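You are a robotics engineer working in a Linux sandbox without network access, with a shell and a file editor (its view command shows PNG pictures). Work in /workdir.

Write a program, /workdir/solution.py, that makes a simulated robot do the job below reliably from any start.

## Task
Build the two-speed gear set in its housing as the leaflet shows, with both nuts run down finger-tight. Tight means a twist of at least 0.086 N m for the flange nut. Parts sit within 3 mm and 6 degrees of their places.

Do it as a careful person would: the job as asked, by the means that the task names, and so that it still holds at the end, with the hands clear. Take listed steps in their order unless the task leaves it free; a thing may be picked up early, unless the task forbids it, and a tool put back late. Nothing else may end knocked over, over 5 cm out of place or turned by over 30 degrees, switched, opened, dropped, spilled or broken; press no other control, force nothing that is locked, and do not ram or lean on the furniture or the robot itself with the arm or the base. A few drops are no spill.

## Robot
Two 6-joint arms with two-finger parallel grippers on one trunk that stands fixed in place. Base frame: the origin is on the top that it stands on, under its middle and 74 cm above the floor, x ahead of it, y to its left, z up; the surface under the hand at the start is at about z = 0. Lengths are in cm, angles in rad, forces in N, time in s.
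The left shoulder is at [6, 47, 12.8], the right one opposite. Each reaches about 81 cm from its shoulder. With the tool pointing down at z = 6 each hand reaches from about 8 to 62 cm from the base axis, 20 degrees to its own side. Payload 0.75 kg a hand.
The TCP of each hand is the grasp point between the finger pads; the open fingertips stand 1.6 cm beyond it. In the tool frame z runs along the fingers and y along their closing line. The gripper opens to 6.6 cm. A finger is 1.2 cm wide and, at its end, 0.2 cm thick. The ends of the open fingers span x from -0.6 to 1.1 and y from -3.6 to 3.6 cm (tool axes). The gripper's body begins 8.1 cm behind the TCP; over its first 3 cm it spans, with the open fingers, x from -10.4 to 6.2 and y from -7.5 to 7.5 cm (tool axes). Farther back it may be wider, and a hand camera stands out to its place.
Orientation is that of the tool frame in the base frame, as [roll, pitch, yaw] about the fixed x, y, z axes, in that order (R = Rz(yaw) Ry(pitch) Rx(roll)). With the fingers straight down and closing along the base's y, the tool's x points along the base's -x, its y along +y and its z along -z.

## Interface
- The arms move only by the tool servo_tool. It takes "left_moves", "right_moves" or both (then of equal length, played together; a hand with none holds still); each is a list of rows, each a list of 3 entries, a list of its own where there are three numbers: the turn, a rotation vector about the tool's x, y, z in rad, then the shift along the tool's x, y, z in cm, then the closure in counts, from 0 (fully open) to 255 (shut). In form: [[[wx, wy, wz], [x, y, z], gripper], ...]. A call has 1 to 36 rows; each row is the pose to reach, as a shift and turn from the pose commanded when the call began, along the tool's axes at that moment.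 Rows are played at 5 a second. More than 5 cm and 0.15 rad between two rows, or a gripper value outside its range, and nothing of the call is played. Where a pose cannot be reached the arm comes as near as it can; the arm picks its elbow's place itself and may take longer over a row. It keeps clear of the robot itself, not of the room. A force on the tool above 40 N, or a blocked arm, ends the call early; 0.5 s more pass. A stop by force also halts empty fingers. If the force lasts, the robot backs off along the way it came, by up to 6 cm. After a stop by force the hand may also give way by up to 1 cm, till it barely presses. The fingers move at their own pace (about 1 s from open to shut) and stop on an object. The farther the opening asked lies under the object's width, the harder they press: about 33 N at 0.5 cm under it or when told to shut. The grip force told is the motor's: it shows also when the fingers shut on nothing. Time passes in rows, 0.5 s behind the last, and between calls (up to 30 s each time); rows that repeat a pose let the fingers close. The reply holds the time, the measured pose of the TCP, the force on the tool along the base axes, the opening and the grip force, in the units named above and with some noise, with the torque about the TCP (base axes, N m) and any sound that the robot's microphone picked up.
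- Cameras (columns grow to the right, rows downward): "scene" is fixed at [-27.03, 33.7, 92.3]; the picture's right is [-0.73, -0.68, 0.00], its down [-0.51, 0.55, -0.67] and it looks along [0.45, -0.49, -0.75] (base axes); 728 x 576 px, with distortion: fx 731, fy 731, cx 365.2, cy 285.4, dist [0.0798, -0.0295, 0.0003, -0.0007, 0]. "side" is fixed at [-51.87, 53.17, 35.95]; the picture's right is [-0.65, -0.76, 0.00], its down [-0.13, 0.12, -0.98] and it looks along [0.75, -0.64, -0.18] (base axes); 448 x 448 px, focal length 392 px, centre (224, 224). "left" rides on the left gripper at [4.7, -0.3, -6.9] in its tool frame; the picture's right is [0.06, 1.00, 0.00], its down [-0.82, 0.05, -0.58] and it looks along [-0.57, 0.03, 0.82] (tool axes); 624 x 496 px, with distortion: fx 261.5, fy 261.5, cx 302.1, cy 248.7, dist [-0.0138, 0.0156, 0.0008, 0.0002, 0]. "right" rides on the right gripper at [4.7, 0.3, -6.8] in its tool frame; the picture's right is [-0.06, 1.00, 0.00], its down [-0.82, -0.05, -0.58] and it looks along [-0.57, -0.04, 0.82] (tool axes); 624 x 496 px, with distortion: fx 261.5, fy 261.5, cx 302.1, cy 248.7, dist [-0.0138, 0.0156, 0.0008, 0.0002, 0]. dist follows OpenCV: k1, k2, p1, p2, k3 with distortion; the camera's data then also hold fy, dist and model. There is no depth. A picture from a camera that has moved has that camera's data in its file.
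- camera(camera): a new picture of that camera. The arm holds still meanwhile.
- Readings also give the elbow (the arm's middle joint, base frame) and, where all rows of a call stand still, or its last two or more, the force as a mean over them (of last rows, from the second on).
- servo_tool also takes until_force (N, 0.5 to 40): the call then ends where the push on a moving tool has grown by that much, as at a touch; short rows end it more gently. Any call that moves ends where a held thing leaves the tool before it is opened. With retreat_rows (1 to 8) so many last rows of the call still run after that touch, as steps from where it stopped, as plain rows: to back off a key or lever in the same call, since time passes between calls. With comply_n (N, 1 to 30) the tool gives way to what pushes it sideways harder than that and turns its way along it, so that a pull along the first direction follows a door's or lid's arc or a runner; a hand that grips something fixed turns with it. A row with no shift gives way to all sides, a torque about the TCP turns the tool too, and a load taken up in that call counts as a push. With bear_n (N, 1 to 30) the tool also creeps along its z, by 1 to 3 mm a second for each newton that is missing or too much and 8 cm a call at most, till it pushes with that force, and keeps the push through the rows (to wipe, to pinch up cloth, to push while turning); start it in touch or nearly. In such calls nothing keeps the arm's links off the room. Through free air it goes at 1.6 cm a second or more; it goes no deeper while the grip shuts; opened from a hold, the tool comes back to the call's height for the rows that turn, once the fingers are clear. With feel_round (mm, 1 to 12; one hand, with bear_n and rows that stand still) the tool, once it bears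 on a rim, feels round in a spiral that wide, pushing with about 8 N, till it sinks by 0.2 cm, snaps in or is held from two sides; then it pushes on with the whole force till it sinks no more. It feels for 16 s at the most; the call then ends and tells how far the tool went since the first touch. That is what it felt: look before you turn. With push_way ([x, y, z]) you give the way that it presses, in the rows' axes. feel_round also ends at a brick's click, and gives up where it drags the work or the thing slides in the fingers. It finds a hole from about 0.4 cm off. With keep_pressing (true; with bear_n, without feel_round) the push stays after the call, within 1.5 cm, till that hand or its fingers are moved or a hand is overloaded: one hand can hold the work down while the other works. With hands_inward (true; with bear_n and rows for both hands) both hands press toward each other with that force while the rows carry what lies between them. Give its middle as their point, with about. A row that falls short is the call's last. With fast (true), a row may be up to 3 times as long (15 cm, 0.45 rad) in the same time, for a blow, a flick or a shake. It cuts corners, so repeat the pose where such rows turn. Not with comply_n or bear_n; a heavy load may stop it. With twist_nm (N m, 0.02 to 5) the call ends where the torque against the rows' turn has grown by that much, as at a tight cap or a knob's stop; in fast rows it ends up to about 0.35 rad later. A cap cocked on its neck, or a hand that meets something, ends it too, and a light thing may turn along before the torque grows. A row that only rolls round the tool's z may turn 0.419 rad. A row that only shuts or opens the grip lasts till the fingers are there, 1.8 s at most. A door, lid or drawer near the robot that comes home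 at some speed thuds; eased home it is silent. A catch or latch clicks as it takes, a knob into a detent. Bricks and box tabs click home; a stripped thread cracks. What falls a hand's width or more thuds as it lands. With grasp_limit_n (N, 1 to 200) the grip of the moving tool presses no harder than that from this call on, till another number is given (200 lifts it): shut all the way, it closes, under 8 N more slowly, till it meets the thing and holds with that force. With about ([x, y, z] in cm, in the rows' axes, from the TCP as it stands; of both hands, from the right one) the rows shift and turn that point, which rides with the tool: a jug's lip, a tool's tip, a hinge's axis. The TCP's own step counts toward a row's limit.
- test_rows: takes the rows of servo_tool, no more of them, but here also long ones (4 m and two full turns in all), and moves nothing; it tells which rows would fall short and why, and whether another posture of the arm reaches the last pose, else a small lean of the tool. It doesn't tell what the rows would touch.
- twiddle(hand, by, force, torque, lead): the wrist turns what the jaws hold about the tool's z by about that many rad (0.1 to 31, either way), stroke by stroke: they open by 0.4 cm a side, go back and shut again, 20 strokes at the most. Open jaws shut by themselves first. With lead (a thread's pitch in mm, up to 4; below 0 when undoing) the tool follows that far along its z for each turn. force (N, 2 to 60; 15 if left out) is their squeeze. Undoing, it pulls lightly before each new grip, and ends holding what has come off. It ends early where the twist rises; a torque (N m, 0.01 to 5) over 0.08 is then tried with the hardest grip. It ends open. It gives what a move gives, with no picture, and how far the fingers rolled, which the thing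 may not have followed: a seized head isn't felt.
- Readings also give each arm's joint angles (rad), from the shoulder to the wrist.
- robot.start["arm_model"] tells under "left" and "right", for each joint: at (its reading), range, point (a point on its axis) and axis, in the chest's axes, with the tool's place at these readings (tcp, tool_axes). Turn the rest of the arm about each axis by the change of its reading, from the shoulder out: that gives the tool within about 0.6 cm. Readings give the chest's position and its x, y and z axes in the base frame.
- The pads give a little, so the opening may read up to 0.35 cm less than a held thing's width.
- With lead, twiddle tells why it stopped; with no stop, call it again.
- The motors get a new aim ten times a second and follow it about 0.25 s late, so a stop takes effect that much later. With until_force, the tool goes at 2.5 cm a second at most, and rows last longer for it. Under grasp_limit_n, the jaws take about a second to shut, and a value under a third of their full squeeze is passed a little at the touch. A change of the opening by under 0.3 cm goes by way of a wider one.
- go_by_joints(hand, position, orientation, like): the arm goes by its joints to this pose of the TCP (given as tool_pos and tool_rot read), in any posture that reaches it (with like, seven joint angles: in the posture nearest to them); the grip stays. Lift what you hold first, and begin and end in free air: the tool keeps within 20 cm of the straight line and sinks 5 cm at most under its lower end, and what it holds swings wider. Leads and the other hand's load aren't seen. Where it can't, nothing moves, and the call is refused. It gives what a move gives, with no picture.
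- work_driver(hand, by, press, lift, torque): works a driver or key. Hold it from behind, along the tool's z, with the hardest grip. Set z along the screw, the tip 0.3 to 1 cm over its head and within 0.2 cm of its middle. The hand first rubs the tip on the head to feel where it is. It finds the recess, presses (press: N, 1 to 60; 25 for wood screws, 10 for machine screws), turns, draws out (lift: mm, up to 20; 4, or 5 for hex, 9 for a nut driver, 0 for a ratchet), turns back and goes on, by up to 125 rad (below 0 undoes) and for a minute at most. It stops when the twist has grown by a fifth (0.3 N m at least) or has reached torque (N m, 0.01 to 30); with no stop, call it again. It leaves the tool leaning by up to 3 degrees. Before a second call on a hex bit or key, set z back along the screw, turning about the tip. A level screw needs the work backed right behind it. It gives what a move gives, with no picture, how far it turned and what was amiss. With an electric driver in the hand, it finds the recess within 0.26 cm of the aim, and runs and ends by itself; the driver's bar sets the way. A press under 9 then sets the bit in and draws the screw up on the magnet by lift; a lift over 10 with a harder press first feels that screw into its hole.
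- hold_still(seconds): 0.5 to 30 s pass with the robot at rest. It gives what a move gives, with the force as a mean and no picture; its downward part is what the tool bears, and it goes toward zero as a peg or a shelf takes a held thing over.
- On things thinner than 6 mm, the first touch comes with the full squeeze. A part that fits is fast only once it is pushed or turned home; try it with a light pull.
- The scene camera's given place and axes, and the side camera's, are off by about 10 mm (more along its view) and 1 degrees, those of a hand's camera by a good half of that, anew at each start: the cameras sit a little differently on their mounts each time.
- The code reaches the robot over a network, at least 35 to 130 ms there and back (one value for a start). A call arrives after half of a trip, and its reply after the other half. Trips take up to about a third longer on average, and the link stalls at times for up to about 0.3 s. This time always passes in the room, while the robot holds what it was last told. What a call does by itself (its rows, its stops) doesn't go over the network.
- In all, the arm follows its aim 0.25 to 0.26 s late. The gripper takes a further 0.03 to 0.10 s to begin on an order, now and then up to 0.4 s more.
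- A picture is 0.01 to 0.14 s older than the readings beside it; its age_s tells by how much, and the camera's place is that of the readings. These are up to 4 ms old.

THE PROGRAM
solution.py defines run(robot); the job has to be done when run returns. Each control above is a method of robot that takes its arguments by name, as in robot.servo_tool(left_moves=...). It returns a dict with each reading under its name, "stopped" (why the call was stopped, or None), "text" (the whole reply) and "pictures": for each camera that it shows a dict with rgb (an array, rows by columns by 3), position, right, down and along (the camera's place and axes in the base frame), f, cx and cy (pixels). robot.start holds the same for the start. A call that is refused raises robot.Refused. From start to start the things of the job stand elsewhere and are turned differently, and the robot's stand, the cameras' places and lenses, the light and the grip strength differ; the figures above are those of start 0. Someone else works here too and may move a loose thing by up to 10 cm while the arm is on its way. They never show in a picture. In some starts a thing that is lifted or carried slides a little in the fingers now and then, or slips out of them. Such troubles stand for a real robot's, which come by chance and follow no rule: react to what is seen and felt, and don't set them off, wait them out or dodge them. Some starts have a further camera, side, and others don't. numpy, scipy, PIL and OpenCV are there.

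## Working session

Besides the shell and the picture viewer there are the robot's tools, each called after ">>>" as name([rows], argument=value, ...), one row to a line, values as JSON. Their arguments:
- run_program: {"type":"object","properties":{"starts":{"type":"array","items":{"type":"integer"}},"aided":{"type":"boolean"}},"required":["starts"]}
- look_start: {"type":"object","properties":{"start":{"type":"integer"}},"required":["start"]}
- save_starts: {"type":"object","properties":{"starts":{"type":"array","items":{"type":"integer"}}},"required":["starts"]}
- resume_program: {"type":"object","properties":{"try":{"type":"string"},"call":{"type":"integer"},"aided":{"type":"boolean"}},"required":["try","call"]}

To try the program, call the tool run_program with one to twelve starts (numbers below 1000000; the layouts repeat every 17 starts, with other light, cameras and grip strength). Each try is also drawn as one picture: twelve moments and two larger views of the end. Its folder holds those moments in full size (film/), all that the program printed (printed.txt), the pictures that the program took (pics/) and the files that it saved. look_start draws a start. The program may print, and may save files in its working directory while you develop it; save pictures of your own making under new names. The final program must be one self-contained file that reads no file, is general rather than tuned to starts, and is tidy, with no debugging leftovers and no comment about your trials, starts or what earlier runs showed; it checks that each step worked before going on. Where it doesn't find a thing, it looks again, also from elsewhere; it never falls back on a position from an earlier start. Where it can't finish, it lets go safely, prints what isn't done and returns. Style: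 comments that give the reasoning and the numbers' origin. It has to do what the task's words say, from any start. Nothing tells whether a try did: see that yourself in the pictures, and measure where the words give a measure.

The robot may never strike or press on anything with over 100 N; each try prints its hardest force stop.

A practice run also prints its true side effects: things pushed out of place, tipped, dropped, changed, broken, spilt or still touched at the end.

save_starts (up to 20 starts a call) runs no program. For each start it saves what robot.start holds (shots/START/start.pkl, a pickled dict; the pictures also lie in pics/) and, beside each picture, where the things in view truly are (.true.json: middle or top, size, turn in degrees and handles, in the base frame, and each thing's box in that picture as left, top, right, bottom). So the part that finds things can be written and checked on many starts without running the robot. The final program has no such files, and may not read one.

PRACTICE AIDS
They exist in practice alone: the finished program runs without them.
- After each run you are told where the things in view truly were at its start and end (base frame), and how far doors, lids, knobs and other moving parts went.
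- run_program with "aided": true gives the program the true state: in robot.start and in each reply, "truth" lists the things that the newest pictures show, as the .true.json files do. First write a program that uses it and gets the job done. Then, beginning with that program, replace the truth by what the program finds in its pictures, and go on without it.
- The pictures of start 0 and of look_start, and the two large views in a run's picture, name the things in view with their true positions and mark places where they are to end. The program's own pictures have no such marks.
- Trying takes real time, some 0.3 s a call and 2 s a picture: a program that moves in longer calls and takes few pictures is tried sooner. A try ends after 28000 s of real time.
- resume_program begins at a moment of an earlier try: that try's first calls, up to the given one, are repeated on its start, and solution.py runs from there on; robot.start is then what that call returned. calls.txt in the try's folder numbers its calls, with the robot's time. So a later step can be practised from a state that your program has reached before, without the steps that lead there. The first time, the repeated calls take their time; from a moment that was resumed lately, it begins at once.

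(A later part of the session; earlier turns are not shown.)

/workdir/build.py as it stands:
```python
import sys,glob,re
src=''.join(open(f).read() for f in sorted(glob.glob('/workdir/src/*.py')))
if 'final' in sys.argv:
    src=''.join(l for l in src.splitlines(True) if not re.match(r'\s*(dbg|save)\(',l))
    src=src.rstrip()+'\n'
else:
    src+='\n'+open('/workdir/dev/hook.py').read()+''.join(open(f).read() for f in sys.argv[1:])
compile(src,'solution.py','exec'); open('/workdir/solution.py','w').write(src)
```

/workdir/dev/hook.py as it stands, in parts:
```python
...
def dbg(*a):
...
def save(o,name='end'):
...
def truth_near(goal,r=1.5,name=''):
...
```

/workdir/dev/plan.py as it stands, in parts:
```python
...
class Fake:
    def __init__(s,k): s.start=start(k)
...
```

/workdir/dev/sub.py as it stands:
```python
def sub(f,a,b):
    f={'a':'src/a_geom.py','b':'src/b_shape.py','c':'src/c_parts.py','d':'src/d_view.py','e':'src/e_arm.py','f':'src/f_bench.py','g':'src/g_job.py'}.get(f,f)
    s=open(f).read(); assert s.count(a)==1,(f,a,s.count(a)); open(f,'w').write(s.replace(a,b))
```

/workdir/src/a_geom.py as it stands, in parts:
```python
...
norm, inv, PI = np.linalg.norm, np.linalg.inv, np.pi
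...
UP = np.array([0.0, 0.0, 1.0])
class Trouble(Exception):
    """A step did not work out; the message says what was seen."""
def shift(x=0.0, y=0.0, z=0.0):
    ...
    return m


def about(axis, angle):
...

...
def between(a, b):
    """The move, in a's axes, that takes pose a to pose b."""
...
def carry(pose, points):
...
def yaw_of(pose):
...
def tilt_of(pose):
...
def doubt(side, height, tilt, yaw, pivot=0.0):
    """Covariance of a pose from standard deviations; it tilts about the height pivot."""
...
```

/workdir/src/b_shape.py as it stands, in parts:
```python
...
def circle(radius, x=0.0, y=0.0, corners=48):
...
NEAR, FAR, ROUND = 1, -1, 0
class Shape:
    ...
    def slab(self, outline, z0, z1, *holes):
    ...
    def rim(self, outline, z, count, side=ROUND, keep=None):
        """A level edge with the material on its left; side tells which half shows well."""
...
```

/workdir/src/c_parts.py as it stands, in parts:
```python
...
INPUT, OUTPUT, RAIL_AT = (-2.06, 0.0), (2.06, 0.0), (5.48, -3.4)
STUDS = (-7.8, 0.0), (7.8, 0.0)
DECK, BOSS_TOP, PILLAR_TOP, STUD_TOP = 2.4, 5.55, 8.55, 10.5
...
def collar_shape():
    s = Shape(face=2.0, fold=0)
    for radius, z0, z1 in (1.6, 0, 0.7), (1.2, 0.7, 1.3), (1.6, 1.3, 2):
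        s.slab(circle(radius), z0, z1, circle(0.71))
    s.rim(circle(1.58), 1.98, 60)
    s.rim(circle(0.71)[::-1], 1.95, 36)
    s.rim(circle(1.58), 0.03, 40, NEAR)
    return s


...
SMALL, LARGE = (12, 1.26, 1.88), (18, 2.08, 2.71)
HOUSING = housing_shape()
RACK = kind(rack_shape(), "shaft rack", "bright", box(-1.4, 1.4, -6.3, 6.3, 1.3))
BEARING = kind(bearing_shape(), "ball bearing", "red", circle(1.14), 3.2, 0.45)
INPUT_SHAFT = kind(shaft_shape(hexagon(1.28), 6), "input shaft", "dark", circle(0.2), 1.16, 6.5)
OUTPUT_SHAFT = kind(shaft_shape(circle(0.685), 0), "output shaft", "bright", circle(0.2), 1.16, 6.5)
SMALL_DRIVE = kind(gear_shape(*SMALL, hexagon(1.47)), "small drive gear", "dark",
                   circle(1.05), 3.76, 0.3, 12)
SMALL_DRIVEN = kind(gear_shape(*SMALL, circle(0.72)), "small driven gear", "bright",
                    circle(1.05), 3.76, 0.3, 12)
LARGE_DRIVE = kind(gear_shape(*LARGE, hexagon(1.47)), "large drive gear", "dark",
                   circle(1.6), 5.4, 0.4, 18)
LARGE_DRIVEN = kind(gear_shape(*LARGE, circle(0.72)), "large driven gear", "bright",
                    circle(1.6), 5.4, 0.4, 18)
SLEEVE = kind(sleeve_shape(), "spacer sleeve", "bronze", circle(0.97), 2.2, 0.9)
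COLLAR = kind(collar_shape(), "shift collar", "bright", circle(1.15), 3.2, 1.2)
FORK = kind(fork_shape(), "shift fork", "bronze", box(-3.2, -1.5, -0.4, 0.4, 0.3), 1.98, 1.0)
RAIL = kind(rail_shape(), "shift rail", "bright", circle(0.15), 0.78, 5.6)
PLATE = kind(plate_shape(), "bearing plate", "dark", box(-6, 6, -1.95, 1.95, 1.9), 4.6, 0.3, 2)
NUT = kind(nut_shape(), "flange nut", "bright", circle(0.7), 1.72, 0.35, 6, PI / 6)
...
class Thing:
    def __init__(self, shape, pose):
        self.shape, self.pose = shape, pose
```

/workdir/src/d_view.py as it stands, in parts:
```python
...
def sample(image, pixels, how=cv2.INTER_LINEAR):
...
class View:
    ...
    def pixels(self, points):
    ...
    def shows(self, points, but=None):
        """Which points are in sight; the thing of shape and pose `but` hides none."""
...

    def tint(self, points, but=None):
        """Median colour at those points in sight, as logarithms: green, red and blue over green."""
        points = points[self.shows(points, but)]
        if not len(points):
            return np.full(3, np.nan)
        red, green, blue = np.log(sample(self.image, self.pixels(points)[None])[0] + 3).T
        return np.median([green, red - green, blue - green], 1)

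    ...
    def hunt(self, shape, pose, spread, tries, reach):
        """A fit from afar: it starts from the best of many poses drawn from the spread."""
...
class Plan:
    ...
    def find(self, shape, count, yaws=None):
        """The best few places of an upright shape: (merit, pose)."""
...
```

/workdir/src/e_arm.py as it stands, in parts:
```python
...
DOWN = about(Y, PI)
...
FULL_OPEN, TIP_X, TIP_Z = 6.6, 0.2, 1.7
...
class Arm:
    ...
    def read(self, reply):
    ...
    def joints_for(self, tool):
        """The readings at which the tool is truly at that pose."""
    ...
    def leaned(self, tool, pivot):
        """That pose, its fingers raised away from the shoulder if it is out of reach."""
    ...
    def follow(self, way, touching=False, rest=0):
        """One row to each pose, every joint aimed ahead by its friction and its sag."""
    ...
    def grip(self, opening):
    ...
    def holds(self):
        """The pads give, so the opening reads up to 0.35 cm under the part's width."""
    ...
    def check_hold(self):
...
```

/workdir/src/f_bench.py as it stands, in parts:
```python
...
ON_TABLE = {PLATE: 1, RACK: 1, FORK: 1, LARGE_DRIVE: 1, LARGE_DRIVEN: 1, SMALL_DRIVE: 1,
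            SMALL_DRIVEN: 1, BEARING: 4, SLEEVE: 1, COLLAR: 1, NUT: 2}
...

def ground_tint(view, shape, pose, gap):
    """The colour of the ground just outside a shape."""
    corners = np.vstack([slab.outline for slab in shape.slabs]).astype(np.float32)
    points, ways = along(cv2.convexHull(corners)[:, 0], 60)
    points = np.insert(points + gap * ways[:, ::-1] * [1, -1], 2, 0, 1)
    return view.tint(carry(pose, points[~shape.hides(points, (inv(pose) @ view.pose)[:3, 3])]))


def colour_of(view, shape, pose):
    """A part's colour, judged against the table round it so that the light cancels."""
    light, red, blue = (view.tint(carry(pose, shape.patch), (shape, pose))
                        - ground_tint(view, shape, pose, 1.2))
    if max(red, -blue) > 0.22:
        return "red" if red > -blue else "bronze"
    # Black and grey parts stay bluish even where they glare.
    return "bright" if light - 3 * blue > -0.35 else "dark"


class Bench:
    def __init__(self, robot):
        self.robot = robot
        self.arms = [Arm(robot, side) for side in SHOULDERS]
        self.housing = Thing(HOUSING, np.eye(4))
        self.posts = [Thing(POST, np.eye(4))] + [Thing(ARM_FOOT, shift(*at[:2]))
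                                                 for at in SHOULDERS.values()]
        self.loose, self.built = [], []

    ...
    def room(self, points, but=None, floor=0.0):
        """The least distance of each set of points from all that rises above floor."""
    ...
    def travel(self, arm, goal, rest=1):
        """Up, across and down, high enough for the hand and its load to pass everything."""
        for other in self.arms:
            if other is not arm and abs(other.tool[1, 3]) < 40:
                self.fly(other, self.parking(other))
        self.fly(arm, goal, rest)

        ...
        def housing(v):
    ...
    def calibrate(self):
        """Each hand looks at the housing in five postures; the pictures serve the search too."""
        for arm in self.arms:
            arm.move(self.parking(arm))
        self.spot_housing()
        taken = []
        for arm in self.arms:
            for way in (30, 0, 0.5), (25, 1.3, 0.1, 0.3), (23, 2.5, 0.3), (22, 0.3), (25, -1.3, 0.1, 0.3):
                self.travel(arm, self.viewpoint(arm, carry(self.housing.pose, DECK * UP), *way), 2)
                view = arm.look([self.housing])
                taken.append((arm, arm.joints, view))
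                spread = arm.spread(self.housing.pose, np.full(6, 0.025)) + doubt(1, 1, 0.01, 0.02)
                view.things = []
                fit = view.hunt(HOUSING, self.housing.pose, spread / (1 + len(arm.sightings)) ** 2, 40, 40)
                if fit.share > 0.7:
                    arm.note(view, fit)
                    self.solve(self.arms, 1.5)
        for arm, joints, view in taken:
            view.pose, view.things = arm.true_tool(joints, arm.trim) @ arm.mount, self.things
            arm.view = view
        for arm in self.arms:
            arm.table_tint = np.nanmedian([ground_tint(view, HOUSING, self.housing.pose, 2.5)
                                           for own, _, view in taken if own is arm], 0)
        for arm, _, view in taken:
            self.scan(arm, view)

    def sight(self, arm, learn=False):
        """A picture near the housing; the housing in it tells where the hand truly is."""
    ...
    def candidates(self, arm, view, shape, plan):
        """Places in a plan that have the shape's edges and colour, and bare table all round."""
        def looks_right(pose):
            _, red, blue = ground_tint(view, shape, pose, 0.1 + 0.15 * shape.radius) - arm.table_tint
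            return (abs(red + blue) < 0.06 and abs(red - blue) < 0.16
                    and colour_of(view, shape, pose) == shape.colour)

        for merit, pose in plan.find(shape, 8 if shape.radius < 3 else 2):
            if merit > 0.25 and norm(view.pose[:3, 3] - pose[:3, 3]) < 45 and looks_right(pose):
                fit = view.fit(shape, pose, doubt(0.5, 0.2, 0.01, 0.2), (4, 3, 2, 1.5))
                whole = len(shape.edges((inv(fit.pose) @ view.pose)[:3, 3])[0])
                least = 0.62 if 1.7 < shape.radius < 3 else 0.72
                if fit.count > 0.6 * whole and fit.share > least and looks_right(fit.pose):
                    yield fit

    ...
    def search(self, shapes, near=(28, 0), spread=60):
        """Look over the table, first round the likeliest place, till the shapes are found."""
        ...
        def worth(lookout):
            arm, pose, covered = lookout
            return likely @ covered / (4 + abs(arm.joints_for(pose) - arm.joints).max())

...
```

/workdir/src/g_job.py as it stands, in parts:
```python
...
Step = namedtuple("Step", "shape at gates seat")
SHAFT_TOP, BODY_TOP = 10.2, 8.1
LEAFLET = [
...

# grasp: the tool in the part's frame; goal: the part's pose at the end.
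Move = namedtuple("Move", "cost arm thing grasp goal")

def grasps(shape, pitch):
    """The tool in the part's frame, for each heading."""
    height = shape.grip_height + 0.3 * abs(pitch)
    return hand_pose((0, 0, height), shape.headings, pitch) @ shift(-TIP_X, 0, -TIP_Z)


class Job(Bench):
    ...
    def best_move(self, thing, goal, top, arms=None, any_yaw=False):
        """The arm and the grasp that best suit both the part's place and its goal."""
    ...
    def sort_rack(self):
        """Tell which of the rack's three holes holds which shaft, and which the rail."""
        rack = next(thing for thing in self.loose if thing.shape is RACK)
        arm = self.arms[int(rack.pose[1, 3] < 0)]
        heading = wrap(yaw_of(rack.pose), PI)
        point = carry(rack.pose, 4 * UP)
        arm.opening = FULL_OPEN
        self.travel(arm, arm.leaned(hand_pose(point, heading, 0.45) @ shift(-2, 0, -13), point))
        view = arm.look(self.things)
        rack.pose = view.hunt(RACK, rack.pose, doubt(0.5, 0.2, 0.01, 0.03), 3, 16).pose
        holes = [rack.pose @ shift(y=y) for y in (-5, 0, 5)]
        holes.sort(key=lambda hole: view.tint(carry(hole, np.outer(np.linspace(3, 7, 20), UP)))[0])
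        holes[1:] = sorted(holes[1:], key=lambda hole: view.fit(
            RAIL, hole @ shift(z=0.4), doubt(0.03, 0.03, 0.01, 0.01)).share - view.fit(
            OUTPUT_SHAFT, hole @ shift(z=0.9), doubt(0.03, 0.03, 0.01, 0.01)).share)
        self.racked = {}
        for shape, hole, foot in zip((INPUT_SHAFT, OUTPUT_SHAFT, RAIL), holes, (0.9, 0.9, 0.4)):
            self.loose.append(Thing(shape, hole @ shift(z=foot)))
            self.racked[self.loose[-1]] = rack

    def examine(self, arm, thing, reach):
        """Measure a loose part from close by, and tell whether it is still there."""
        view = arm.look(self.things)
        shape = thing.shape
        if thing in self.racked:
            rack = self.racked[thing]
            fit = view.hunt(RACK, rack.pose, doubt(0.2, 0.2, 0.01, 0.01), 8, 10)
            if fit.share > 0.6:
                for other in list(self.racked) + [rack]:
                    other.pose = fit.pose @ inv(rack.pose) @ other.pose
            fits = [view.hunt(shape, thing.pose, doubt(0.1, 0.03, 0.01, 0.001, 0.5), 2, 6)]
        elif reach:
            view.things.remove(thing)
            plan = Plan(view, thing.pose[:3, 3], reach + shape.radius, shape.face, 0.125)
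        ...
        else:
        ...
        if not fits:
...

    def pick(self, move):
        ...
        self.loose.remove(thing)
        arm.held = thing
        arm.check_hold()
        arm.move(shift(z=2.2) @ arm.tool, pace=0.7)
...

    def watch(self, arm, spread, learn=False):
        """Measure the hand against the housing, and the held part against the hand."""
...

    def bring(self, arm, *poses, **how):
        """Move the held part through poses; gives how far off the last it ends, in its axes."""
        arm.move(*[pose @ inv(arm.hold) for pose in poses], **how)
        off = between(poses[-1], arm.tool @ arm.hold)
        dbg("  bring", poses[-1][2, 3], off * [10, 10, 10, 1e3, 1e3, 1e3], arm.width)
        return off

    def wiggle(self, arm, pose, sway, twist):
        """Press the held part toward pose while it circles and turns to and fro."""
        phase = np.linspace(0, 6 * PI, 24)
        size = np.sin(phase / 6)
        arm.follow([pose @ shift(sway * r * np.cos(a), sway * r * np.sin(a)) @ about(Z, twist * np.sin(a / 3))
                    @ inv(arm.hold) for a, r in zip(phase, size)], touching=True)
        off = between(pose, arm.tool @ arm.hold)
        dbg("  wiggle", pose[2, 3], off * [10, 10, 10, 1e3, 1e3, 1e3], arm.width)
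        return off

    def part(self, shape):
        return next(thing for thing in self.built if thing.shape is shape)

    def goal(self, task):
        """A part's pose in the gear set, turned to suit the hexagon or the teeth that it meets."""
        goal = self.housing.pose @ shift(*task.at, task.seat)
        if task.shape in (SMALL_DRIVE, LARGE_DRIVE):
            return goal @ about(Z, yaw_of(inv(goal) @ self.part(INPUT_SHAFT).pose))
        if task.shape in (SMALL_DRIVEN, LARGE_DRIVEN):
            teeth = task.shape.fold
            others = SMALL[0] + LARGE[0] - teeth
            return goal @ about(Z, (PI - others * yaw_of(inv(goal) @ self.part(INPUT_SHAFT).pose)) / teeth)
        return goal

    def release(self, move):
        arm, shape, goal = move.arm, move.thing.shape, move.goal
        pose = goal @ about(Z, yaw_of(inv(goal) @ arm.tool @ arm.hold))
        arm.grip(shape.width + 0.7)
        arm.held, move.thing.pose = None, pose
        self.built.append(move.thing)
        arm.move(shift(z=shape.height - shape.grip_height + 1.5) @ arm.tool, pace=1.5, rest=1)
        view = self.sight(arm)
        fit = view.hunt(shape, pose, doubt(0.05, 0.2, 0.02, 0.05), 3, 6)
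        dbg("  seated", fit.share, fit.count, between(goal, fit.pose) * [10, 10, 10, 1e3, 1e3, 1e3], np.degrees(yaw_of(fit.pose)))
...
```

View /workdir/v/a.png

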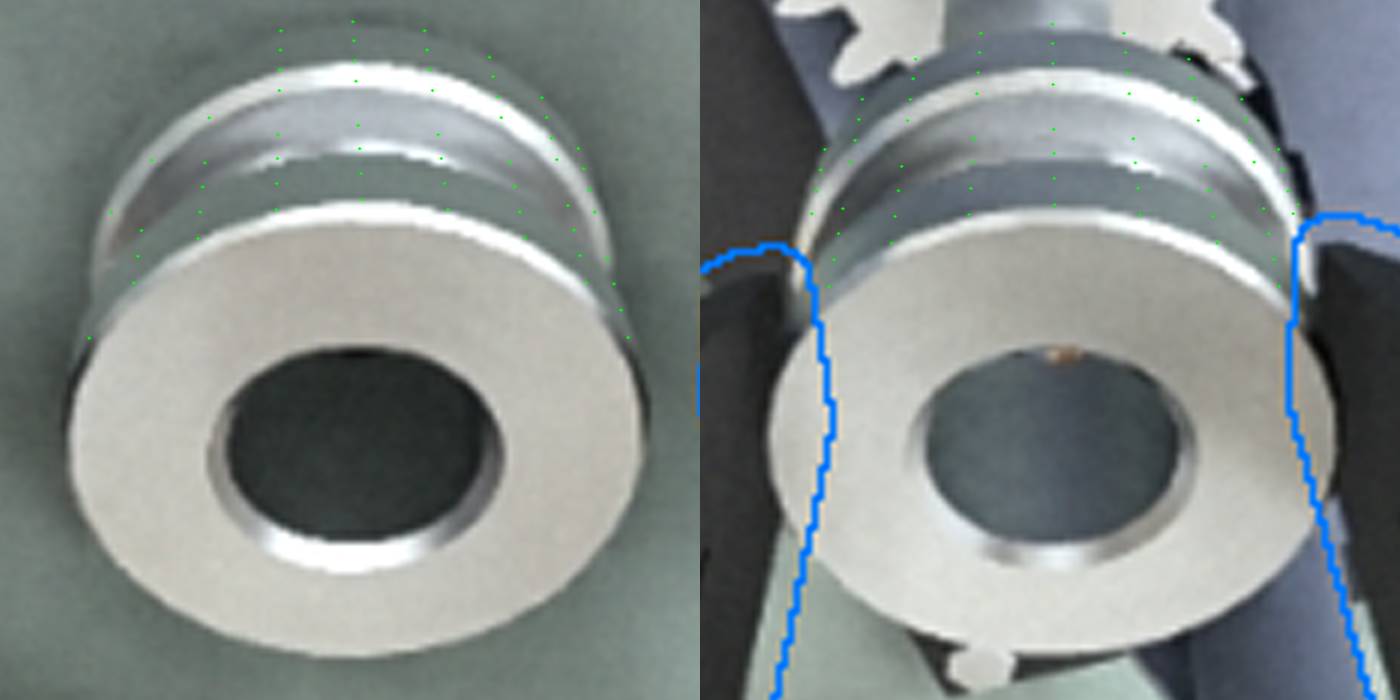

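```bash
cd /workdir && python - <<'E'
exec(open('dev/sub.py').read())
sub('c','''    for radius, z0, z1 in (1.6, 0, 0.7), (1.2, 0.7, 1.3), (1.6, 1.3, 2):
        s.slab(circle(radius), z0, z1, circle(0.71))
    s.rim(circle(1.58), 1.98, 60)
    s.rim(circle(0.71)[::-1], 1.95, 36)
    s.rim(circle(1.58), 0.03, 40, NEAR)''','''    for radius, z0, z1 in (1.6, 0, 0.55), (1.2, 0, 2), (1.6, 1.45, 1.95):
        s.slab(circle(radius), z0, z1, circle(0.71))
    s.rim(circle(1.59), 1.93, 60)
    s.rim(circle(0.71)[::-1], 1.9, 36)
    for z in 0.08, 0.52, 1.48:
        s.rim(circle(1.59), z, 24, NEAR)''')
sub('c','''    def __init__(self, shape, pose):
        self.shape, self.pose = shape, pose''','''    def __init__(self, shape, pose, rack=None):
        self.shape, self.pose, self.rack = shape, pose, rack''')
sub('c','circle(1.14), 3.2, 0.45)','circle(1.14), 3.2, 0.42)')
# detection
sub('d','''    def tint(self, points, but=None):
        """Median colour at those points in sight, as logarithms: green, red and blue over green."""
        points = points[self.shows(points, but)]
        if not len(points):
            return np.full(3, np.nan)
        red, green, blue = np.log(sample(self.image, self.pixels(points)[None])[0] + 3).T
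        return np.median([green, red - green, blue - green], 1)''','''    def tints(self, points, but=None):
        """Colours of those points in sight, as logarithms: green, red and blue over green."""
        points = points[self.shows(points, but)]
        if not len(points):
            return np.full((1, 3), np.nan)
        red, green, blue = np.log(sample(self.image, self.pixels(points)[None])[0] + 3).T
        return np.c_[green, red - green, blue - green]''')
sub('f','''def ground_tint(view, shape, pose, gap):
    """The colour of''','''def ground_tints(view, shape, pose, gap):
    """The colours of''')
sub('f','return view.tint(carry','return view.tints(carry')
sub('f','''    light, red, blue = (view.tint(carry(pose, shape.patch), (shape, pose))
                        - ground_tint(view, shape, pose, 1.2))''','''    light, red, blue = (np.median(view.tints(carry(pose, shape.patch), (shape, pose)), 0)
                        - np.median(ground_tints(view, shape, pose, 1.2), 0))''')
sub('f','''            arm.table_tint = np.nanmedian([ground_tint(view, HOUSING, self.housing.pose, 2.5)
                                           for own, _, view in taken if own is arm], 0)''','''            arm.table_tint = np.nanmedian(np.vstack([ground_tints(view, HOUSING, self.housing.pose, 2.5)
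                                                     for own, _, view in taken if own is arm]), 0)''')
sub('f','''            _, red, blue = ground_tint(view, shape, pose, 0.1 + 0.15 * shape.radius) - arm.table_tint
            return (abs(red + blue) < 0.06 and abs(red - blue) < 0.16
                    and colour_of(view, shape, pose) == shape.colour)

        for merit, pose in plan.find(shape, 8 if shape.radius < 3 else 2):
            if merit > 0.25 and''','''            _, red, blue = (ground_tints(view, shape, pose, 0.1 + 0.15 * shape.radius) - arm.table_tint).T
            bare = (abs(red + blue) < 0.07) & (abs(red - blue) < 0.18)
            return bare.mean() > 0.7 and colour_of(view, shape, pose) == shape.colour

        for merit, pose in plan.find(shape, 8 if shape.radius < 3 else 3):
            if merit > 0.2 and''')
sub('f','least = 0.62 if 1.7 < shape.radius < 3 else 0.72\n                if fit.count > 0.6','least = 0.55 if 1.7 < shape.radius < 3 else 0.72\n                if fit.count > 0.7')
sub('f','''            return likely @ covered / (4 + abs(arm.joints_for(pose) - arm.joints).max())''','''            effort = 4 + abs(arm.joints_for(pose) - arm.joints).max() + 6 * (arm is not self.working)
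            return likely @ covered / effort''')
sub('f','''        for other in self.arms:
            if other is not arm and abs''','''        self.working = arm
        for other in self.arms:
            if other is not arm and abs''')
sub('f','self.loose, self.built = [], []','self.loose, self.built, self.working = [], [], None')

s=open('src/g_job.py').read()
a=s.index('SHAFT_TOP, BODY_TOP ='); b=s.index('# grasp: the tool')
s=s[:a]+'''SHAFT_TOP, BODY_TOP = 10.2, 8.3
LEAFLET = [
    Step(BEARING, INPUT, [DECK], 1.9),
    Step(BEARING, OUTPUT, [DECK], 1.9),
    Step(INPUT_SHAFT, INPUT, [2.9], 2.0),
    Step(OUTPUT_SHAFT, OUTPUT, [2.9], 2.0),
    Step(SMALL_DRIVE, INPUT, [SHAFT_TOP, BODY_TOP], 3.5),
    Step(LARGE_DRIVEN, OUTPUT, [SHAFT_TOP, BODY_TOP, 4.7], 3.5),
    Step(SLEEVE, INPUT, [SHAFT_TOP, BODY_TOP], 4.9),
    Step(COLLAR, OUTPUT, [SHAFT_TOP, BODY_TOP], 4.9),
    Step(FORK, RAIL_AT, [], BOSS_TOP),
    Step(RAIL, RAIL_AT, [BOSS_TOP + FORK.height, BOSS_TOP], 3.5),
    Step(LARGE_DRIVE, INPUT, [SHAFT_TOP, BODY_TOP], 6.9),
    Step(SMALL_DRIVEN, OUTPUT, [SHAFT_TOP, BODY_TOP], 6.9),
    Step(PLATE, (0, 0), [STUD_TOP], PILLAR_TOP),
    Step(BEARING, INPUT, [SHAFT_TOP], 9.1),
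    Step(BEARING, OUTPUT, [SHAFT_TOP], 9.1),
    Step(NUT, STUDS[0], [STUD_TOP], 9.55),
    Step(NUT, STUDS[1], [STUD_TOP], 9.55),
]

'''+s[b:]
s=s.replace("@ shift(-TIP_X, 0, -TIP_Z)","@ shift(-TIP_X * (shape is not NUT), 0, -TIP_Z)")
s=s.replace("view.tint(carry(hole, np.outer(np.linspace(3, 7, 20), UP)))[0])","np.median(view.tints(carry(hole, np.outer(np.linspace(3, 7, 20), UP)))[:, 0]))")
s=s.replace('''        self.racked = {}
''','').replace('''hole @ shift(z=foot)))
            self.racked[self.loose[-1]] = rack''','hole @ shift(z=foot), rack))').replace('''        if thing in self.racked:
            rack = self.racked[thing]''','''        if thing.rack:
            rack = thing.rack''').replace('list(self.racked) + [rack]','[other for other in self.loose if other.rack] + [rack]')
a=s.index('    def bring(')
s=s[:a]+'''    def bring(self, arm, *poses, **how):
        """Move the held part through poses; gives the height at which its foot ends."""
        arm.move(*[pose @ inv(arm.hold) for pose in poses], **how)
        dbg("  bring", poses[-1][2, 3], between(poses[-1], arm.tool @ arm.hold) * [10, 10, 10, 1e3, 1e3, 1e3], arm.width)
        arm.check_hold()
        return (arm.tool @ arm.hold)[2, 3]

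    def wiggle(self, arm, pose, sway, twist):
        """Press the held part toward pose while it circles and turns to and fro."""
        phase = np.linspace(0, 6 * PI, 24)
        size = np.sin(phase / 6)
        arm.follow([pose @ shift(sway * r * np.cos(a), sway * r * np.sin(a)) @ about(Z, twist * np.sin(a / 3))
                    @ inv(arm.hold) for a, r in zip(phase, size)], touching=True)
        dbg("  wiggle", pose[2, 3], between(pose, arm.tool @ arm.hold) * [10, 10, 10, 1e3, 1e3, 1e3], arm.width)
        arm.check_hold()
        return (arm.tool @ arm.hold)[2, 3]

    def part(self, shape):
        return next(thing for thing in self.built if thing.shape is shape)

    def goal(self, task):
        """A part's pose in the gear set, turned to suit the hexagon or the teeth that it meets."""
        goal = self.housing.pose @ shift(*task.at, task.seat)
        if task.shape in (SMALL_DRIVE, LARGE_DRIVE):
            return goal @ about(Z, self.drive_yaw)
        if task.shape in (SMALL_DRIVEN, LARGE_DRIVEN):
            teeth = task.shape.fold
            return goal @ about(Z, (PI - (SMALL[0] + LARGE[0] - teeth) * self.drive_yaw) / teeth)
        if task.shape is FORK:
            return goal @ about(Z, np.arctan2(*np.subtract(RAIL_AT, OUTPUT)[::-1]))
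        return goal

    def release(self, arm, goal):
        thing, shape = arm.held, arm.held.shape
        pose = goal @ about(Z, yaw_of(inv(goal) @ arm.tool @ arm.hold))
        arm.grip(shape.width + 0.7)
        arm.held, thing.pose = None, pose
        self.built.append(thing)
        arm.move(shift(z=shape.height - shape.grip_height + 1.5) @ arm.tool, pace=1.5, rest=1)
        view = self.sight(arm)
        fit = view.hunt(shape, pose, doubt(0.1, 0.2, 0.02, 0.05), 3, 6)
        dbg("  seated", fit.share, fit.count, between(goal, fit.pose) * [10, 10, 10, 1e3, 1e3, 1e3], np.degrees(yaw_of(fit.pose)))
        dbg("  TRUTH", truth_near(goal, 3, shape.name))
        if shape in (SMALL_DRIVE, LARGE_DRIVE):
            self.drive_yaw = yaw_of(inv(self.housing.pose) @ pose)
        if shape is FORK:
            thing.pose = fit.pose

    def pass_gate(self, arm, goal, gate):
        """Get the held part's foot past a height; gives the goal as it was turned for that."""
        shape = arm.held.shape
        pitch = 2 * PI / shape.fold if shape in GEARS and gate < SHAFT_TOP else 0
        past = max(gate - 0.45, goal[2, 3] + 0.22)
        for part in (0, 1 / 3, -1 / 3, -1 / 6, 1 / 6, 1 / 2):
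            pose = goal @ about(Z, part * pitch)
            if (self.bring(arm, level(pose, gate + 0.2), level(pose, past - 0.4), pace=0.4, touching=True) < past
                    or self.wiggle(arm, level(pose, past - 0.25), 0.2, 0.02 + pitch / 8) < past):
                return pose
            self.bring(arm, level(pose, gate + 0.35), pace=0.5, rest=1)
            self.watch(arm, (0.05, 0.1, 0.04, 0.03))
            dbg("  TRUTH", truth_near(goal, 5, shape.name), truth_near(goal, 5, "input"))
        raise Trouble(f"the {shape.name} does not go in")

    def hover(self, arm, pose):
        """Carry the held part to just over a pose, and measure it there."""
        above = shift(z=1.5) @ pose
        self.travel(arm, arm.leaned(above @ inv(arm.hold), above[:3, 3]))
        arm.check_hold()
        self.watch(arm, (0.1, 0.1, 0.04, 0.05), learn=True)
        self.bring(arm, shift(z=0.8) @ pose, shift(z=0.35) @ pose, pace=1.0, rest=1)
        self.watch(arm, (0.03, 0.03, 0.01, 0.01))

    def insert(self, arm, goal, task):
        mouth = goal.copy()
        if task.shape is RAIL:
            mouth[:2, 3] = self.part(FORK).pose[:2, 3]
        self.hover(arm, level(mouth, task.gates[0]))
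        self.pass_gate(arm, mouth, task.gates[0])
        self.watch(arm, (0.05, 0.1, 0.02, 0.03))
        for gate in task.gates[1:]:
            goal = self.pass_gate(arm, goal, gate)
        height = self.bring(arm, shift(z=-0.3) @ goal, pace=0.5, touching=True)
        if height > task.seat + 0.15:
            self.wiggle(arm, level(goal, height - 0.6), 0.12, 0.02)
            height = self.bring(arm, shift(z=-0.3) @ goal, pace=0.5, touching=True)
        self.watch(arm, (0.1, 0.05, 0.04, 0.05))
        self.release(arm, goal)

    def hook(self, arm, goal):
        """Lay the fork's blade on the rail's boss, and slide its prongs into the groove."""
        back = goal @ shift(2.2)
        self.hover(arm, back)
        self.bring(arm, shift(z=-0.1) @ back, goal @ shift(-0.1, 0, -0.1), pace=0.3, touching=True)
        self.watch(arm, (0.1, 0.05, 0.04, 0.05))
        self.release(arm, goal)

    def put_down(self, arm, pose):
        thing = arm.held
        self.travel(arm, shift(z=1.5) @ pose @ inv(arm.hold))
        self.bring(arm, shift(z=-0.4) @ pose, pace=0.5, touching=True)
        thing.pose, arm.held = level(arm.tool @ arm.hold, pose[2, 3]), None
        self.loose.append(thing)
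        arm.grip(min(thing.shape.width + 1.6, FULL_OPEN))
        arm.move(shift(z=thing.shape.height - thing.shape.grip_height + 1) @ arm.tool, pace=1.5)

    def recover(self):
        for arm in self.arms:
            if arm.held and not arm.holds():
                self.loose.append(arm.held)
                arm.grip(min(arm.held.shape.width + 1.6, FULL_OPEN))
                arm.held = None
            elif arm.held:
                raise Trouble("still holding")

    def free_spots(self, thing):
        spots = np.array(list(itertools.product(range(14, 43, 4), range(-24, 25, 4), [0.0])))
        return [shift(*spot) for spot in spots[self.room(spots[:, None], thing) > min(thing.shape.radius + 2.5, 4.9)]]

    def fetch(self, task):
        """Pick up a part for the step, by way of a free spot if no one grasp will do."""
        self.search([task.shape])
        goal, top = self.goal(task), max(task.gates, default=task.seat)
        move = min((self.best_move(thing, goal, top, any_yaw=task.shape in (INPUT_SHAFT, NUT))
                    for thing in self.loose if thing.shape is task.shape), key=lambda move: move.cost)
        if move.cost >= 100:
            thing, place, relays = move.thing, move.thing.pose, []
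            for spot in self.free_spots(thing):
                first = self.best_move(thing, spot, 1)
                thing.pose = first.goal
                relays.append((first.cost + self.best_move(thing, goal, top).cost, first))
                thing.pose = place
            cost, first = min(relays, key=lambda relay: relay[0])
            dbg("RELAY", cost, first.arm.side, first.goal[:2, 3])
            self.pick(first)
            self.put_down(first.arm, first.goal)
            move = self.best_move(thing, goal, top)
        dbg("STEP", task.shape.name, move.arm.side, move.cost, "pitch", tilt_of(move.grasp @ DOWN), "place", np.degrees(yaw_of(move.goal @ move.grasp @ DOWN)))
        self.pick(move)
        return move

    def do(self, task):
        for _ in range(4):
            try:
                move = self.fetch(task)
                if task.shape is FORK:
                    self.hook(move.arm, move.goal)
                else:
                    self.insert(move.arm, move.goal, task)
                return
            except Trouble as trouble:
                dbg("TROUBLE", trouble)
                self.recover()
        raise Trouble("gave up")


def run(robot):
    job = Job(robot)
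    job.drive_yaw = 0.0
    job.calibrate()
    job.search(ON_TABLE)
    job.sort_rack()
    for k, task in enumerate(LEAFLET[:15]):
        save(job, k)
        job.do(task)
    save(job, 15)
'''
s=s.replace('''def grasps(''','''def level(pose, height):
    return shift(z=height - pose[2, 3]) @ pose


def grasps(''')
s=s.replace("        arm.held = thing\n","        arm.held = thing\n")
open('src/g_job.py','w').write(s)
sub('c','SLEEVE = kind','GEARS = SMALL_DRIVE, SMALL_DRIVEN, LARGE_DRIVE, LARGE_DRIVEN\nSLEEVE = kind')
E
python build.py
```

```text
(no output)
```

>>> run_program(starts=[15,0], aided=true)

```text
start 15: the program ran to its end; ended at 527 s after 325 calls; force stops 0; side effects: none; picture: runs/021_start15/film.png
truly, at the start (base frame, cm): ball bearing middle [26.3, 17.7, 0.5], turned -66.0 degrees; ball bearing middle [25.7, 41.5, 0.5], turned 41.0 degrees; ball bearing middle [49.3, 14.7, 0.5], turned -120.0 degrees; ball bearing middle [21.4, 31.6, 0.5], turned -40.0 degrees; input shaft middle [41.0, 27.5, 5.0], turned -25.0 degrees; output shaft middle [41.0, 22.5, 5.0], turned -12.0 degrees; small drive gear middle [28.7, 31.0, 0.7], turned 87.0 degrees; large driven gear middle [12.4, -18.8, 0.7], turned 32.0 degrees; large drive gear middle [21.6, -20.2, 0.7], turned 57.0 degrees; small driven gear middle [6.3, 14.3, 0.7], turned 126.0 degrees; spacer sleeve middle [15.1, -5.5, 1.0], turned -38.0 degrees; grooved shift collar middle [47.9, -4.2, 1.0], turned -163.0 degrees; shift fork middle [24.0, -30.2, 1.2], turned -77.0 degrees; shift rail middle [41.0, 17.5, 3.8], turned 92.0 degrees; bearing plate middle [41.8, -19.4, 0.5], turned 10.0 degrees; flange nut middle [50.4, 21.8, 0.5], turned 91.0 degrees
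truly, at the end (base frame, cm): ball bearing middle [31.0, -2.1, 9.5], turned -81.0 degrees; ball bearing middle [31.0, 2.1, 2.4], turned 144.0 degrees; ball bearing middle [31.0, 2.1, 9.5], turned -120.0 degrees; ball bearing middle [31.0, -2.1, 2.4], turned -129.0 degrees; input shaft middle [31.0, 2.0, 6.1], turned -12.0 degrees; output shaft middle [31.0, -2.0, 6.1], turned -73.0 degrees; small drive gear middle [31.0, 2.0, 4.2], turned 51.0 degrees; large driven gear middle [31.0, -2.0, 4.2], turned 87.0 degrees; large drive gear middle [31.0, 2.0, 7.6], turned 50.0 degrees; small driven gear middle [31.0, -2.0, 7.6], turned 104.0 degrees; spacer sleeve middle [31.0, 2.0, 5.9], turned -68.0 degrees; grooved shift collar middle [31.0, -2.0, 5.9], turned -131.0 degrees; shift fork middle [29.2, -3.8, 6.7], turned -134.0 degrees; shift rail middle [27.6, -5.5, 6.8], turned 92.0 degrees; bearing plate middle [29.8, 0.0, 9.0], turned -90.0 degrees; flange nut middle [50.4, 21.8, 0.5], turned 91.0 degrees
calls 325 sim 526.7 real 757 cpu 58

start 0: the program ran to its end; ended at 262 s after 143 calls; force stops 0; side effects: gs output is still touched; picture: runs/021_start0/film.png
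truly, at the start (base frame, cm): ball bearing middle [33.7, 12.5, 0.5], turned 6.0 degrees; ball bearing middle [39.9, -5.4, 0.5], turned 167.0 degrees; ball bearing middle [46.2, -4.6, 0.5], turned -174.0 degrees; ball bearing middle [14.3, -2.3, 0.5], turned 70.0 degrees; input shaft middle [41.0, 17.5, 5.0], turned -25.0 degrees; output shaft middle [41.0, 12.5, 5.0], turned -12.0 degrees; small drive gear middle [46.6, 27.0, 0.7], turned -127.0 degrees; large driven gear middle [16.5, -15.4, 0.7], turned -79.0 degrees; large drive gear middle [19.9, -40.3, 0.7], turned 95.0 degrees; small driven gear middle [46.3, 7.4, 0.7], turned -62.0 degrees; spacer sleeve middle [33.0, -42.8, 1.0], turned 106.0 degrees; grooved shift collar middle [46.2, -16.5, 1.0], turned -137.0 degrees; shift fork middle [6.8, -18.4, 1.2], turned -87.0 degrees; shift rail middle [41.0, 7.5, 3.8], turned 92.0 degrees; bearing plate middle [42.7, -39.6, 0.5], turned -90.0 degrees; flange nut middle [21.3, -27.6, 0.5], turned 98.0 degrees
truly, at the end (base frame, cm): ball bearing middle [33.7, 12.5, 0.5], turned 6.0 degrees; ball bearing middle [31.0, -12.0, 2.4], turned 62.0 degrees; ball bearing middle [46.2, -4.6, 0.5], turned -174.0 degrees; ball bearing middle [31.0, -7.9, 2.4], turned 129.0 degrees; input shaft middle [31.0, -7.9, 6.1], turned -16.0 degrees; output shaft middle [30.9, -11.6, 7.7], turned -41.0 degrees; small drive gear middle [46.6, 27.0, 0.7], turned -127.0 degrees; large driven gear middle [16.5, -15.4, 0.7], turned -79.0 degrees; large drive gear middle [19.9, -40.3, 0.7], turned 95.0 degrees; small driven gear middle [46.3, 7.4, 0.7], turned -62.0 degrees; spacer sleeve middle [33.0, -42.8, 1.0], turned 106.0 degrees; grooved shift collar middle [46.2, -16.5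, 1.0], turned -137.0 degrees; shift fork middle [6.8, -18.4, 1.2], turned -87.0 degrees; shift rail middle [41.0, 7.5, 3.8], turned 92.0 degrees; bearing plate middle [42.7, -39.6, 0.5], turned -90.0 degrees; flange nut middle [21.3, -27.6, 0.5], turned 98.0 degrees
run:1550 > run:1487 > do:1475 > recover:1436 Trouble('still holding')
calls 143 sim 261.7 real 358 cpu 44
```

```bash
cd /workdir && ./lg 021_start15 | grep -v -E "fly|sight|found|grasp off|examine|STATE" | cut -c1-130 | sed -n '1,400p' | awk '/STEP small drive g/{p=1} p' | grep -v " held"
```

```text
[112 189s] STEP small drive gear left 0.399 pitch 0.0 place -89.748
[117 196s] gripped 3.7 [0.1 -0.5 -1.3 2.1 -4.5 -3.4]
[121 204s] bring 10.55 [-0.0 -1.1 -0.6 -1.4 -0.0 -1.5] 3.7
[123 206s] bring 9.35 [1.1 0.1 1.7 -0.1 -6.5 -1.2] 3.7
[125 209s] bring 7.45 [2.3 0.1 5.4 -5.7 -9.9 -1.2] 3.7
[126 215s] wiggle 7.6 [0.7 0.7 3.3 -1.8 -6.6 -4.2] 3.7
[127 216s] bring 8.65 [0.9 0.9 -0.7 4.6 0.4 2.8] 3.7
[128 216s] TRUTH ['small drive gear [31.0, 2.1] z[8.5, 10.0] tilt1 yaw30.0'] ['input shaft [31.0, 2.1] z[2.0, 10.2] tilt0 yaw-20.0
[129 222s] bring 7.45 [1.8 -0.4 4.7 -8.1 -8.9 3.1] 3.7
[130 228s] wiggle 7.6 [0.0 0.2 1.1 -0.2 -4.5 1.1] 3.7
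[131 231s] bring 3.2 [-0.1 0.4 3.1 -6.3 -8.0 1.2] 3.7
[135 234s] seated 0.681 113 [-0.5 0.3 0.4 -8.3 -6.9 0.9] -9.693
[135 234s] TRUTH ['small drive gear [31.0, 2.1] z[3.5, 4.9] tilt0 yaw50.0']
[135 234s] STEP large driven gear right 0.487 pitch 0.0 place 66.968
[141 245s] gripped 5.31 [-0.2 -1.2 -0.6 -1.2 -3.7 3.2]
[145 252s] bring 10.55 [1.0 -0.3 1.8 0.7 2.7 -1.0] 5.31
[147 255s] bring 9.35 [0.8 -0.4 -1.4 -0.1 -1.2 2.9] 5.31
[149 258s] bring 7.45 [0.5 0.2 -0.4 -1.9 -0.9 1.7] 5.31
[150 261s] bring 3.85 [1.0 0.3 -0.6 -1.9 -2.9 0.9] 5.31
[151 262s] bring 3.2 [1.6 0.2 2.8 -1.9 -2.9 0.9] 5.31
[155 266s] seated 0.872 148 [0.6 -0.3 0.2 -9.1 -2.6 0.5] 66.995
[155 266s] TRUTH ['large driven gear [31.0, -2.0] z[3.5, 4.9] tilt0 yaw87.0']
[155 266s] STEP spacer sleeve left 0.669 pitch 0.0 place -89.748
[161 277s] gripped 2.07 [-0.8 1.0 0.0 1.8 -3.6 -2.2]
[165 284s] bring 10.55 [0.7 1.1 -0.4 0.7 -0.1 -0.5] 2.07
[167 287s] bring 9.35 [0.0 2.5 -0.1 7.3 4.0 0.1] 2.07
[169 290s] bring 7.45 [-0.4 0.0 2.2 1.1 1.0 -0.3] 2.07
[170 292s] bring 4.6 [1.1 -0.0 4.2 -0.3 1.4 1.8] 2.07
[174 295s] seated 0.832 95 [0.1 -0.1 1.2 -5.8 -10.2 3.3] -29.556
[174 295s] TRUTH ['spacer sleeve [31.0, 2.0] z[4.9, 6.9] tilt0 yaw-68.0']
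[174 295s] STEP shift collar right 1.197 pitch 0.15 place 75.252
[180 306s] gripped 3.08 [-0.8 0.5 -1.2 1.9 0.8 0.6]
[184 314s] bring 10.55 [0.3 -0.3 -0.6 1.1 -4.7 -2.0] 3.08
[186 316s] bring 9.35 [0.2 0.2 0.4 1.1 -5.3 1.3] 3.08
[188 319s] bring 7.45 [0.2 0.3 1.1 1.8 -3.9 -0.1] 3.08
[189 321s] bring 4.6 [1.0 0.8 3.7 1.6 -6.8 0.8] 3.08
[193 324s] seated 0.708 96 [0.5 -0.3 1.2 -8.1 -1.6 0.6] 30.287
[193 324s] TRUTH ['grooved shift collar [31.1, -2.0] z[4.9, 6.9] tilt0 yaw-132.0']
[193 324s] STEP shift fork right 0.554 pitch 0.0 place -29.58
[199 334s] gripped 1.91 [0.2 -0.2 -0.3 -3.2 -0.5 8.0]
[203 342s] bring 5.9 [-1.5 -0.4 -1.4 0.8 3.7 4.5] 1.91
[205 346s] bring 5.45 [0.9 -1.1 2.3 -1.9 1.3 0.8] 1.91
[209 349s] seated 0.809 110 [-0.7 -0.9 2.2 25.8 7.2 -21.2] -135.795
[209 349s] TRUTH ['shift fork [29.2, -3.8] z[5.5, 8.0] tilt1 yaw-134.0']
[209 349s] STEP shift rail left 0.659 pitch 0.15 place -44.748
[216 360s] gripped 0.64 [-0.4 -0.1 -1.3 -0.2 -2.3 0.3]
[220 368s] bring 8.3 [0.2 -1.0 1.5 -2.9 1.3 3.2] 0.64
[222 371s] bring 7.1 [0.4 0.5 1.2 1.5 0.4 1.6] 0.64
[224 374s] bring 4.7 [0.7 -0.3 0.8 -5.0 -2.5 0.5] 0.64
[225 375s] bring 3.2 [0.3 -0.6 2.4 -5.0 -2.5 -1.4] 0.64
[229 379s] seated 0.795 44 [-0.3 -0.4 0.8 -14.6 -9.5 -0.5] 0.226
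[229 379s] TRUTH ['shift rail [27.6, -5.5] z[3.4, 10.2] tilt0 yaw92.0']
[229 379s] STEP large drive gear right 0.583 pitch 0.0 place 90.178
[235 389s] gripped 5.31 [-0.1 -0.5 -0.2 1.0 5.7 -0.3]
[239 397s] bring 10.55 [0.1 1.1 -1.1 -2.1 3.7 -0.7] 5.31
[241 399s] bring 9.35 [0.2 0.8 -3.7 -2.9 6.5 -0.8] 5.31
[243 402s] bring 7.45 [1.0 0.5 2.2 -0.3 -0.4 0.1] 5.31
[244 403s] bring 6.6 [0.3 0.5 2.8 1.2 -9.2 1.3] 5.31
[248 406s] seated 0.82 178 [-0.2 0.0 -0.2 0.1 -3.7 -0.1] 50.175
[248 406s] TRUTH ['large drive gear [31.0, 2.0] z[6.9, 8.3] tilt0 yaw50.0']
[248 406s] STEP small driven gear left 1.075 pitch 0.0 place -104.662
[254 417s] gripped 3.7 [0.5 -0.8 -1.1 -2.9 -1.8 -1.3]
[258 425s] bring 10.55 [0.5 0.3 -0.6 0.0 -0.8 1.7] 3.7
[260 427s] bring 9.35 [-0.1 1.1 1.0 2.2 1.4 -1.1] 3.7
[262 430s] bring 7.45 [0.8 0.4 5.7 -5.7 -5.2 2.8] 3.7
[263 435s] wiggle 7.6 [0.7 0.3 0.1 -0.6 -2.3 -0.1] 3.7
[264 437s] bring 6.6 [0.9 -1.1 3.0 -4.7 -6.2 -0.1] 3.7
[268 440s] seated 0.838 117 [-0.3 0.1 0.4 -13.8 -6.9 0.3] -14.646
[268 440s] TRUTH ['small driven gear [31.0, -2.0] z[6.9, 8.3] tilt0 yaw105.0']
[268 440s] STEP bearing plate right 0.601 pitch 0.0 place 90.252
[276 456s] gripped 4.58 [0.3 -0.1 0.3 -0.1 0.1 -1.2]
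[280 464s] bring 10.85 [-0.8 -1.0 1.2 -0.5 -1.9 2.2] 4.58
[282 467s] bring 9.65 [-1.2 -0.0 1.9 0.3 5.5 0.7] 4.58
[284 469s] bring 8.25 [-1.3 0.2 2.9 -0.8 2.0 -0.7] 4.58
[288 472s] seated 0.737 190 [0.0 0.4 0.2 -1.9 -3.2 -2.9] -89.916
[288 472s] TRUTH ['bearing plate [29.9, 0.0] z[8.5, 9.5] tilt0 yaw-90.0']
[288 472s] STEP ball bearing left 0.475 pitch 0.0 place -59.748
[294 482s] gripped 3.04 [-0.5 0.8 -1.2 -2.0 2.6 0.2]
[298 490s] bring 10.55 [1.2 1.1 -0.5 -0.4 -1.4 3.2] 3.04
[300 493s] bring 9.35 [0.7 -0.2 1.8 2.9 -1.2 2.1] 3.04
[302 494s] bring 8.8 [1.2 -0.4 6.9 -2.4 -1.7 2.2] 3.04
[303 500s] wiggle 8.888 [0.5 0.2 2.3 0.6 3.3 -0.8] 3.04
[304 501s] bring 8.8 [0.9 -0.0 3.2 -0.6 -0.7 -0.8] 3.04
[308 504s] seated 0.82 122 [-0.4 0.1 -0.1 7.5 0.8 0.4] 0.275
[308 504s] TRUTH ['ball bearing [31.0, 2.1] z[1.9, 2.9] tilt0 yaw144.0', 'ball bearing [31.0, 2.0] z[9.0, 10.0] tilt0 yaw-120.0']
[308 504s] STEP ball bearing left 0.868 pitch 0.15 place -74.748
[313 512s] gripped 3.08 [0.8 -1.5 0.2 -7.9 -0.8 2.6]
[317 519s] bring 10.55 [2.0 -0.1 0.0 -6.0 -1.6 -0.1] 3.08
[319 522s] bring 9.35 [0.1 0.1 1.0 -2.0 -3.1 0.5] 3.08
[321 523s] bring 8.8 [0.2 0.1 3.9 -3.8 -4.6 -0.0] 3.08
[325 527s] seated 0.904 104 [-0.3 0.1 -0.5 -0.2 -1.5 -0.6] -14.781
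[325 527s] TRUTH ['ball bearing [31.0, -2.1] z[9.0, 10.0] tilt0 yaw-81.0', 'ball bearing [31.0, -2.1] z[1.9, 2.9] tilt0 yaw-129.0'
```

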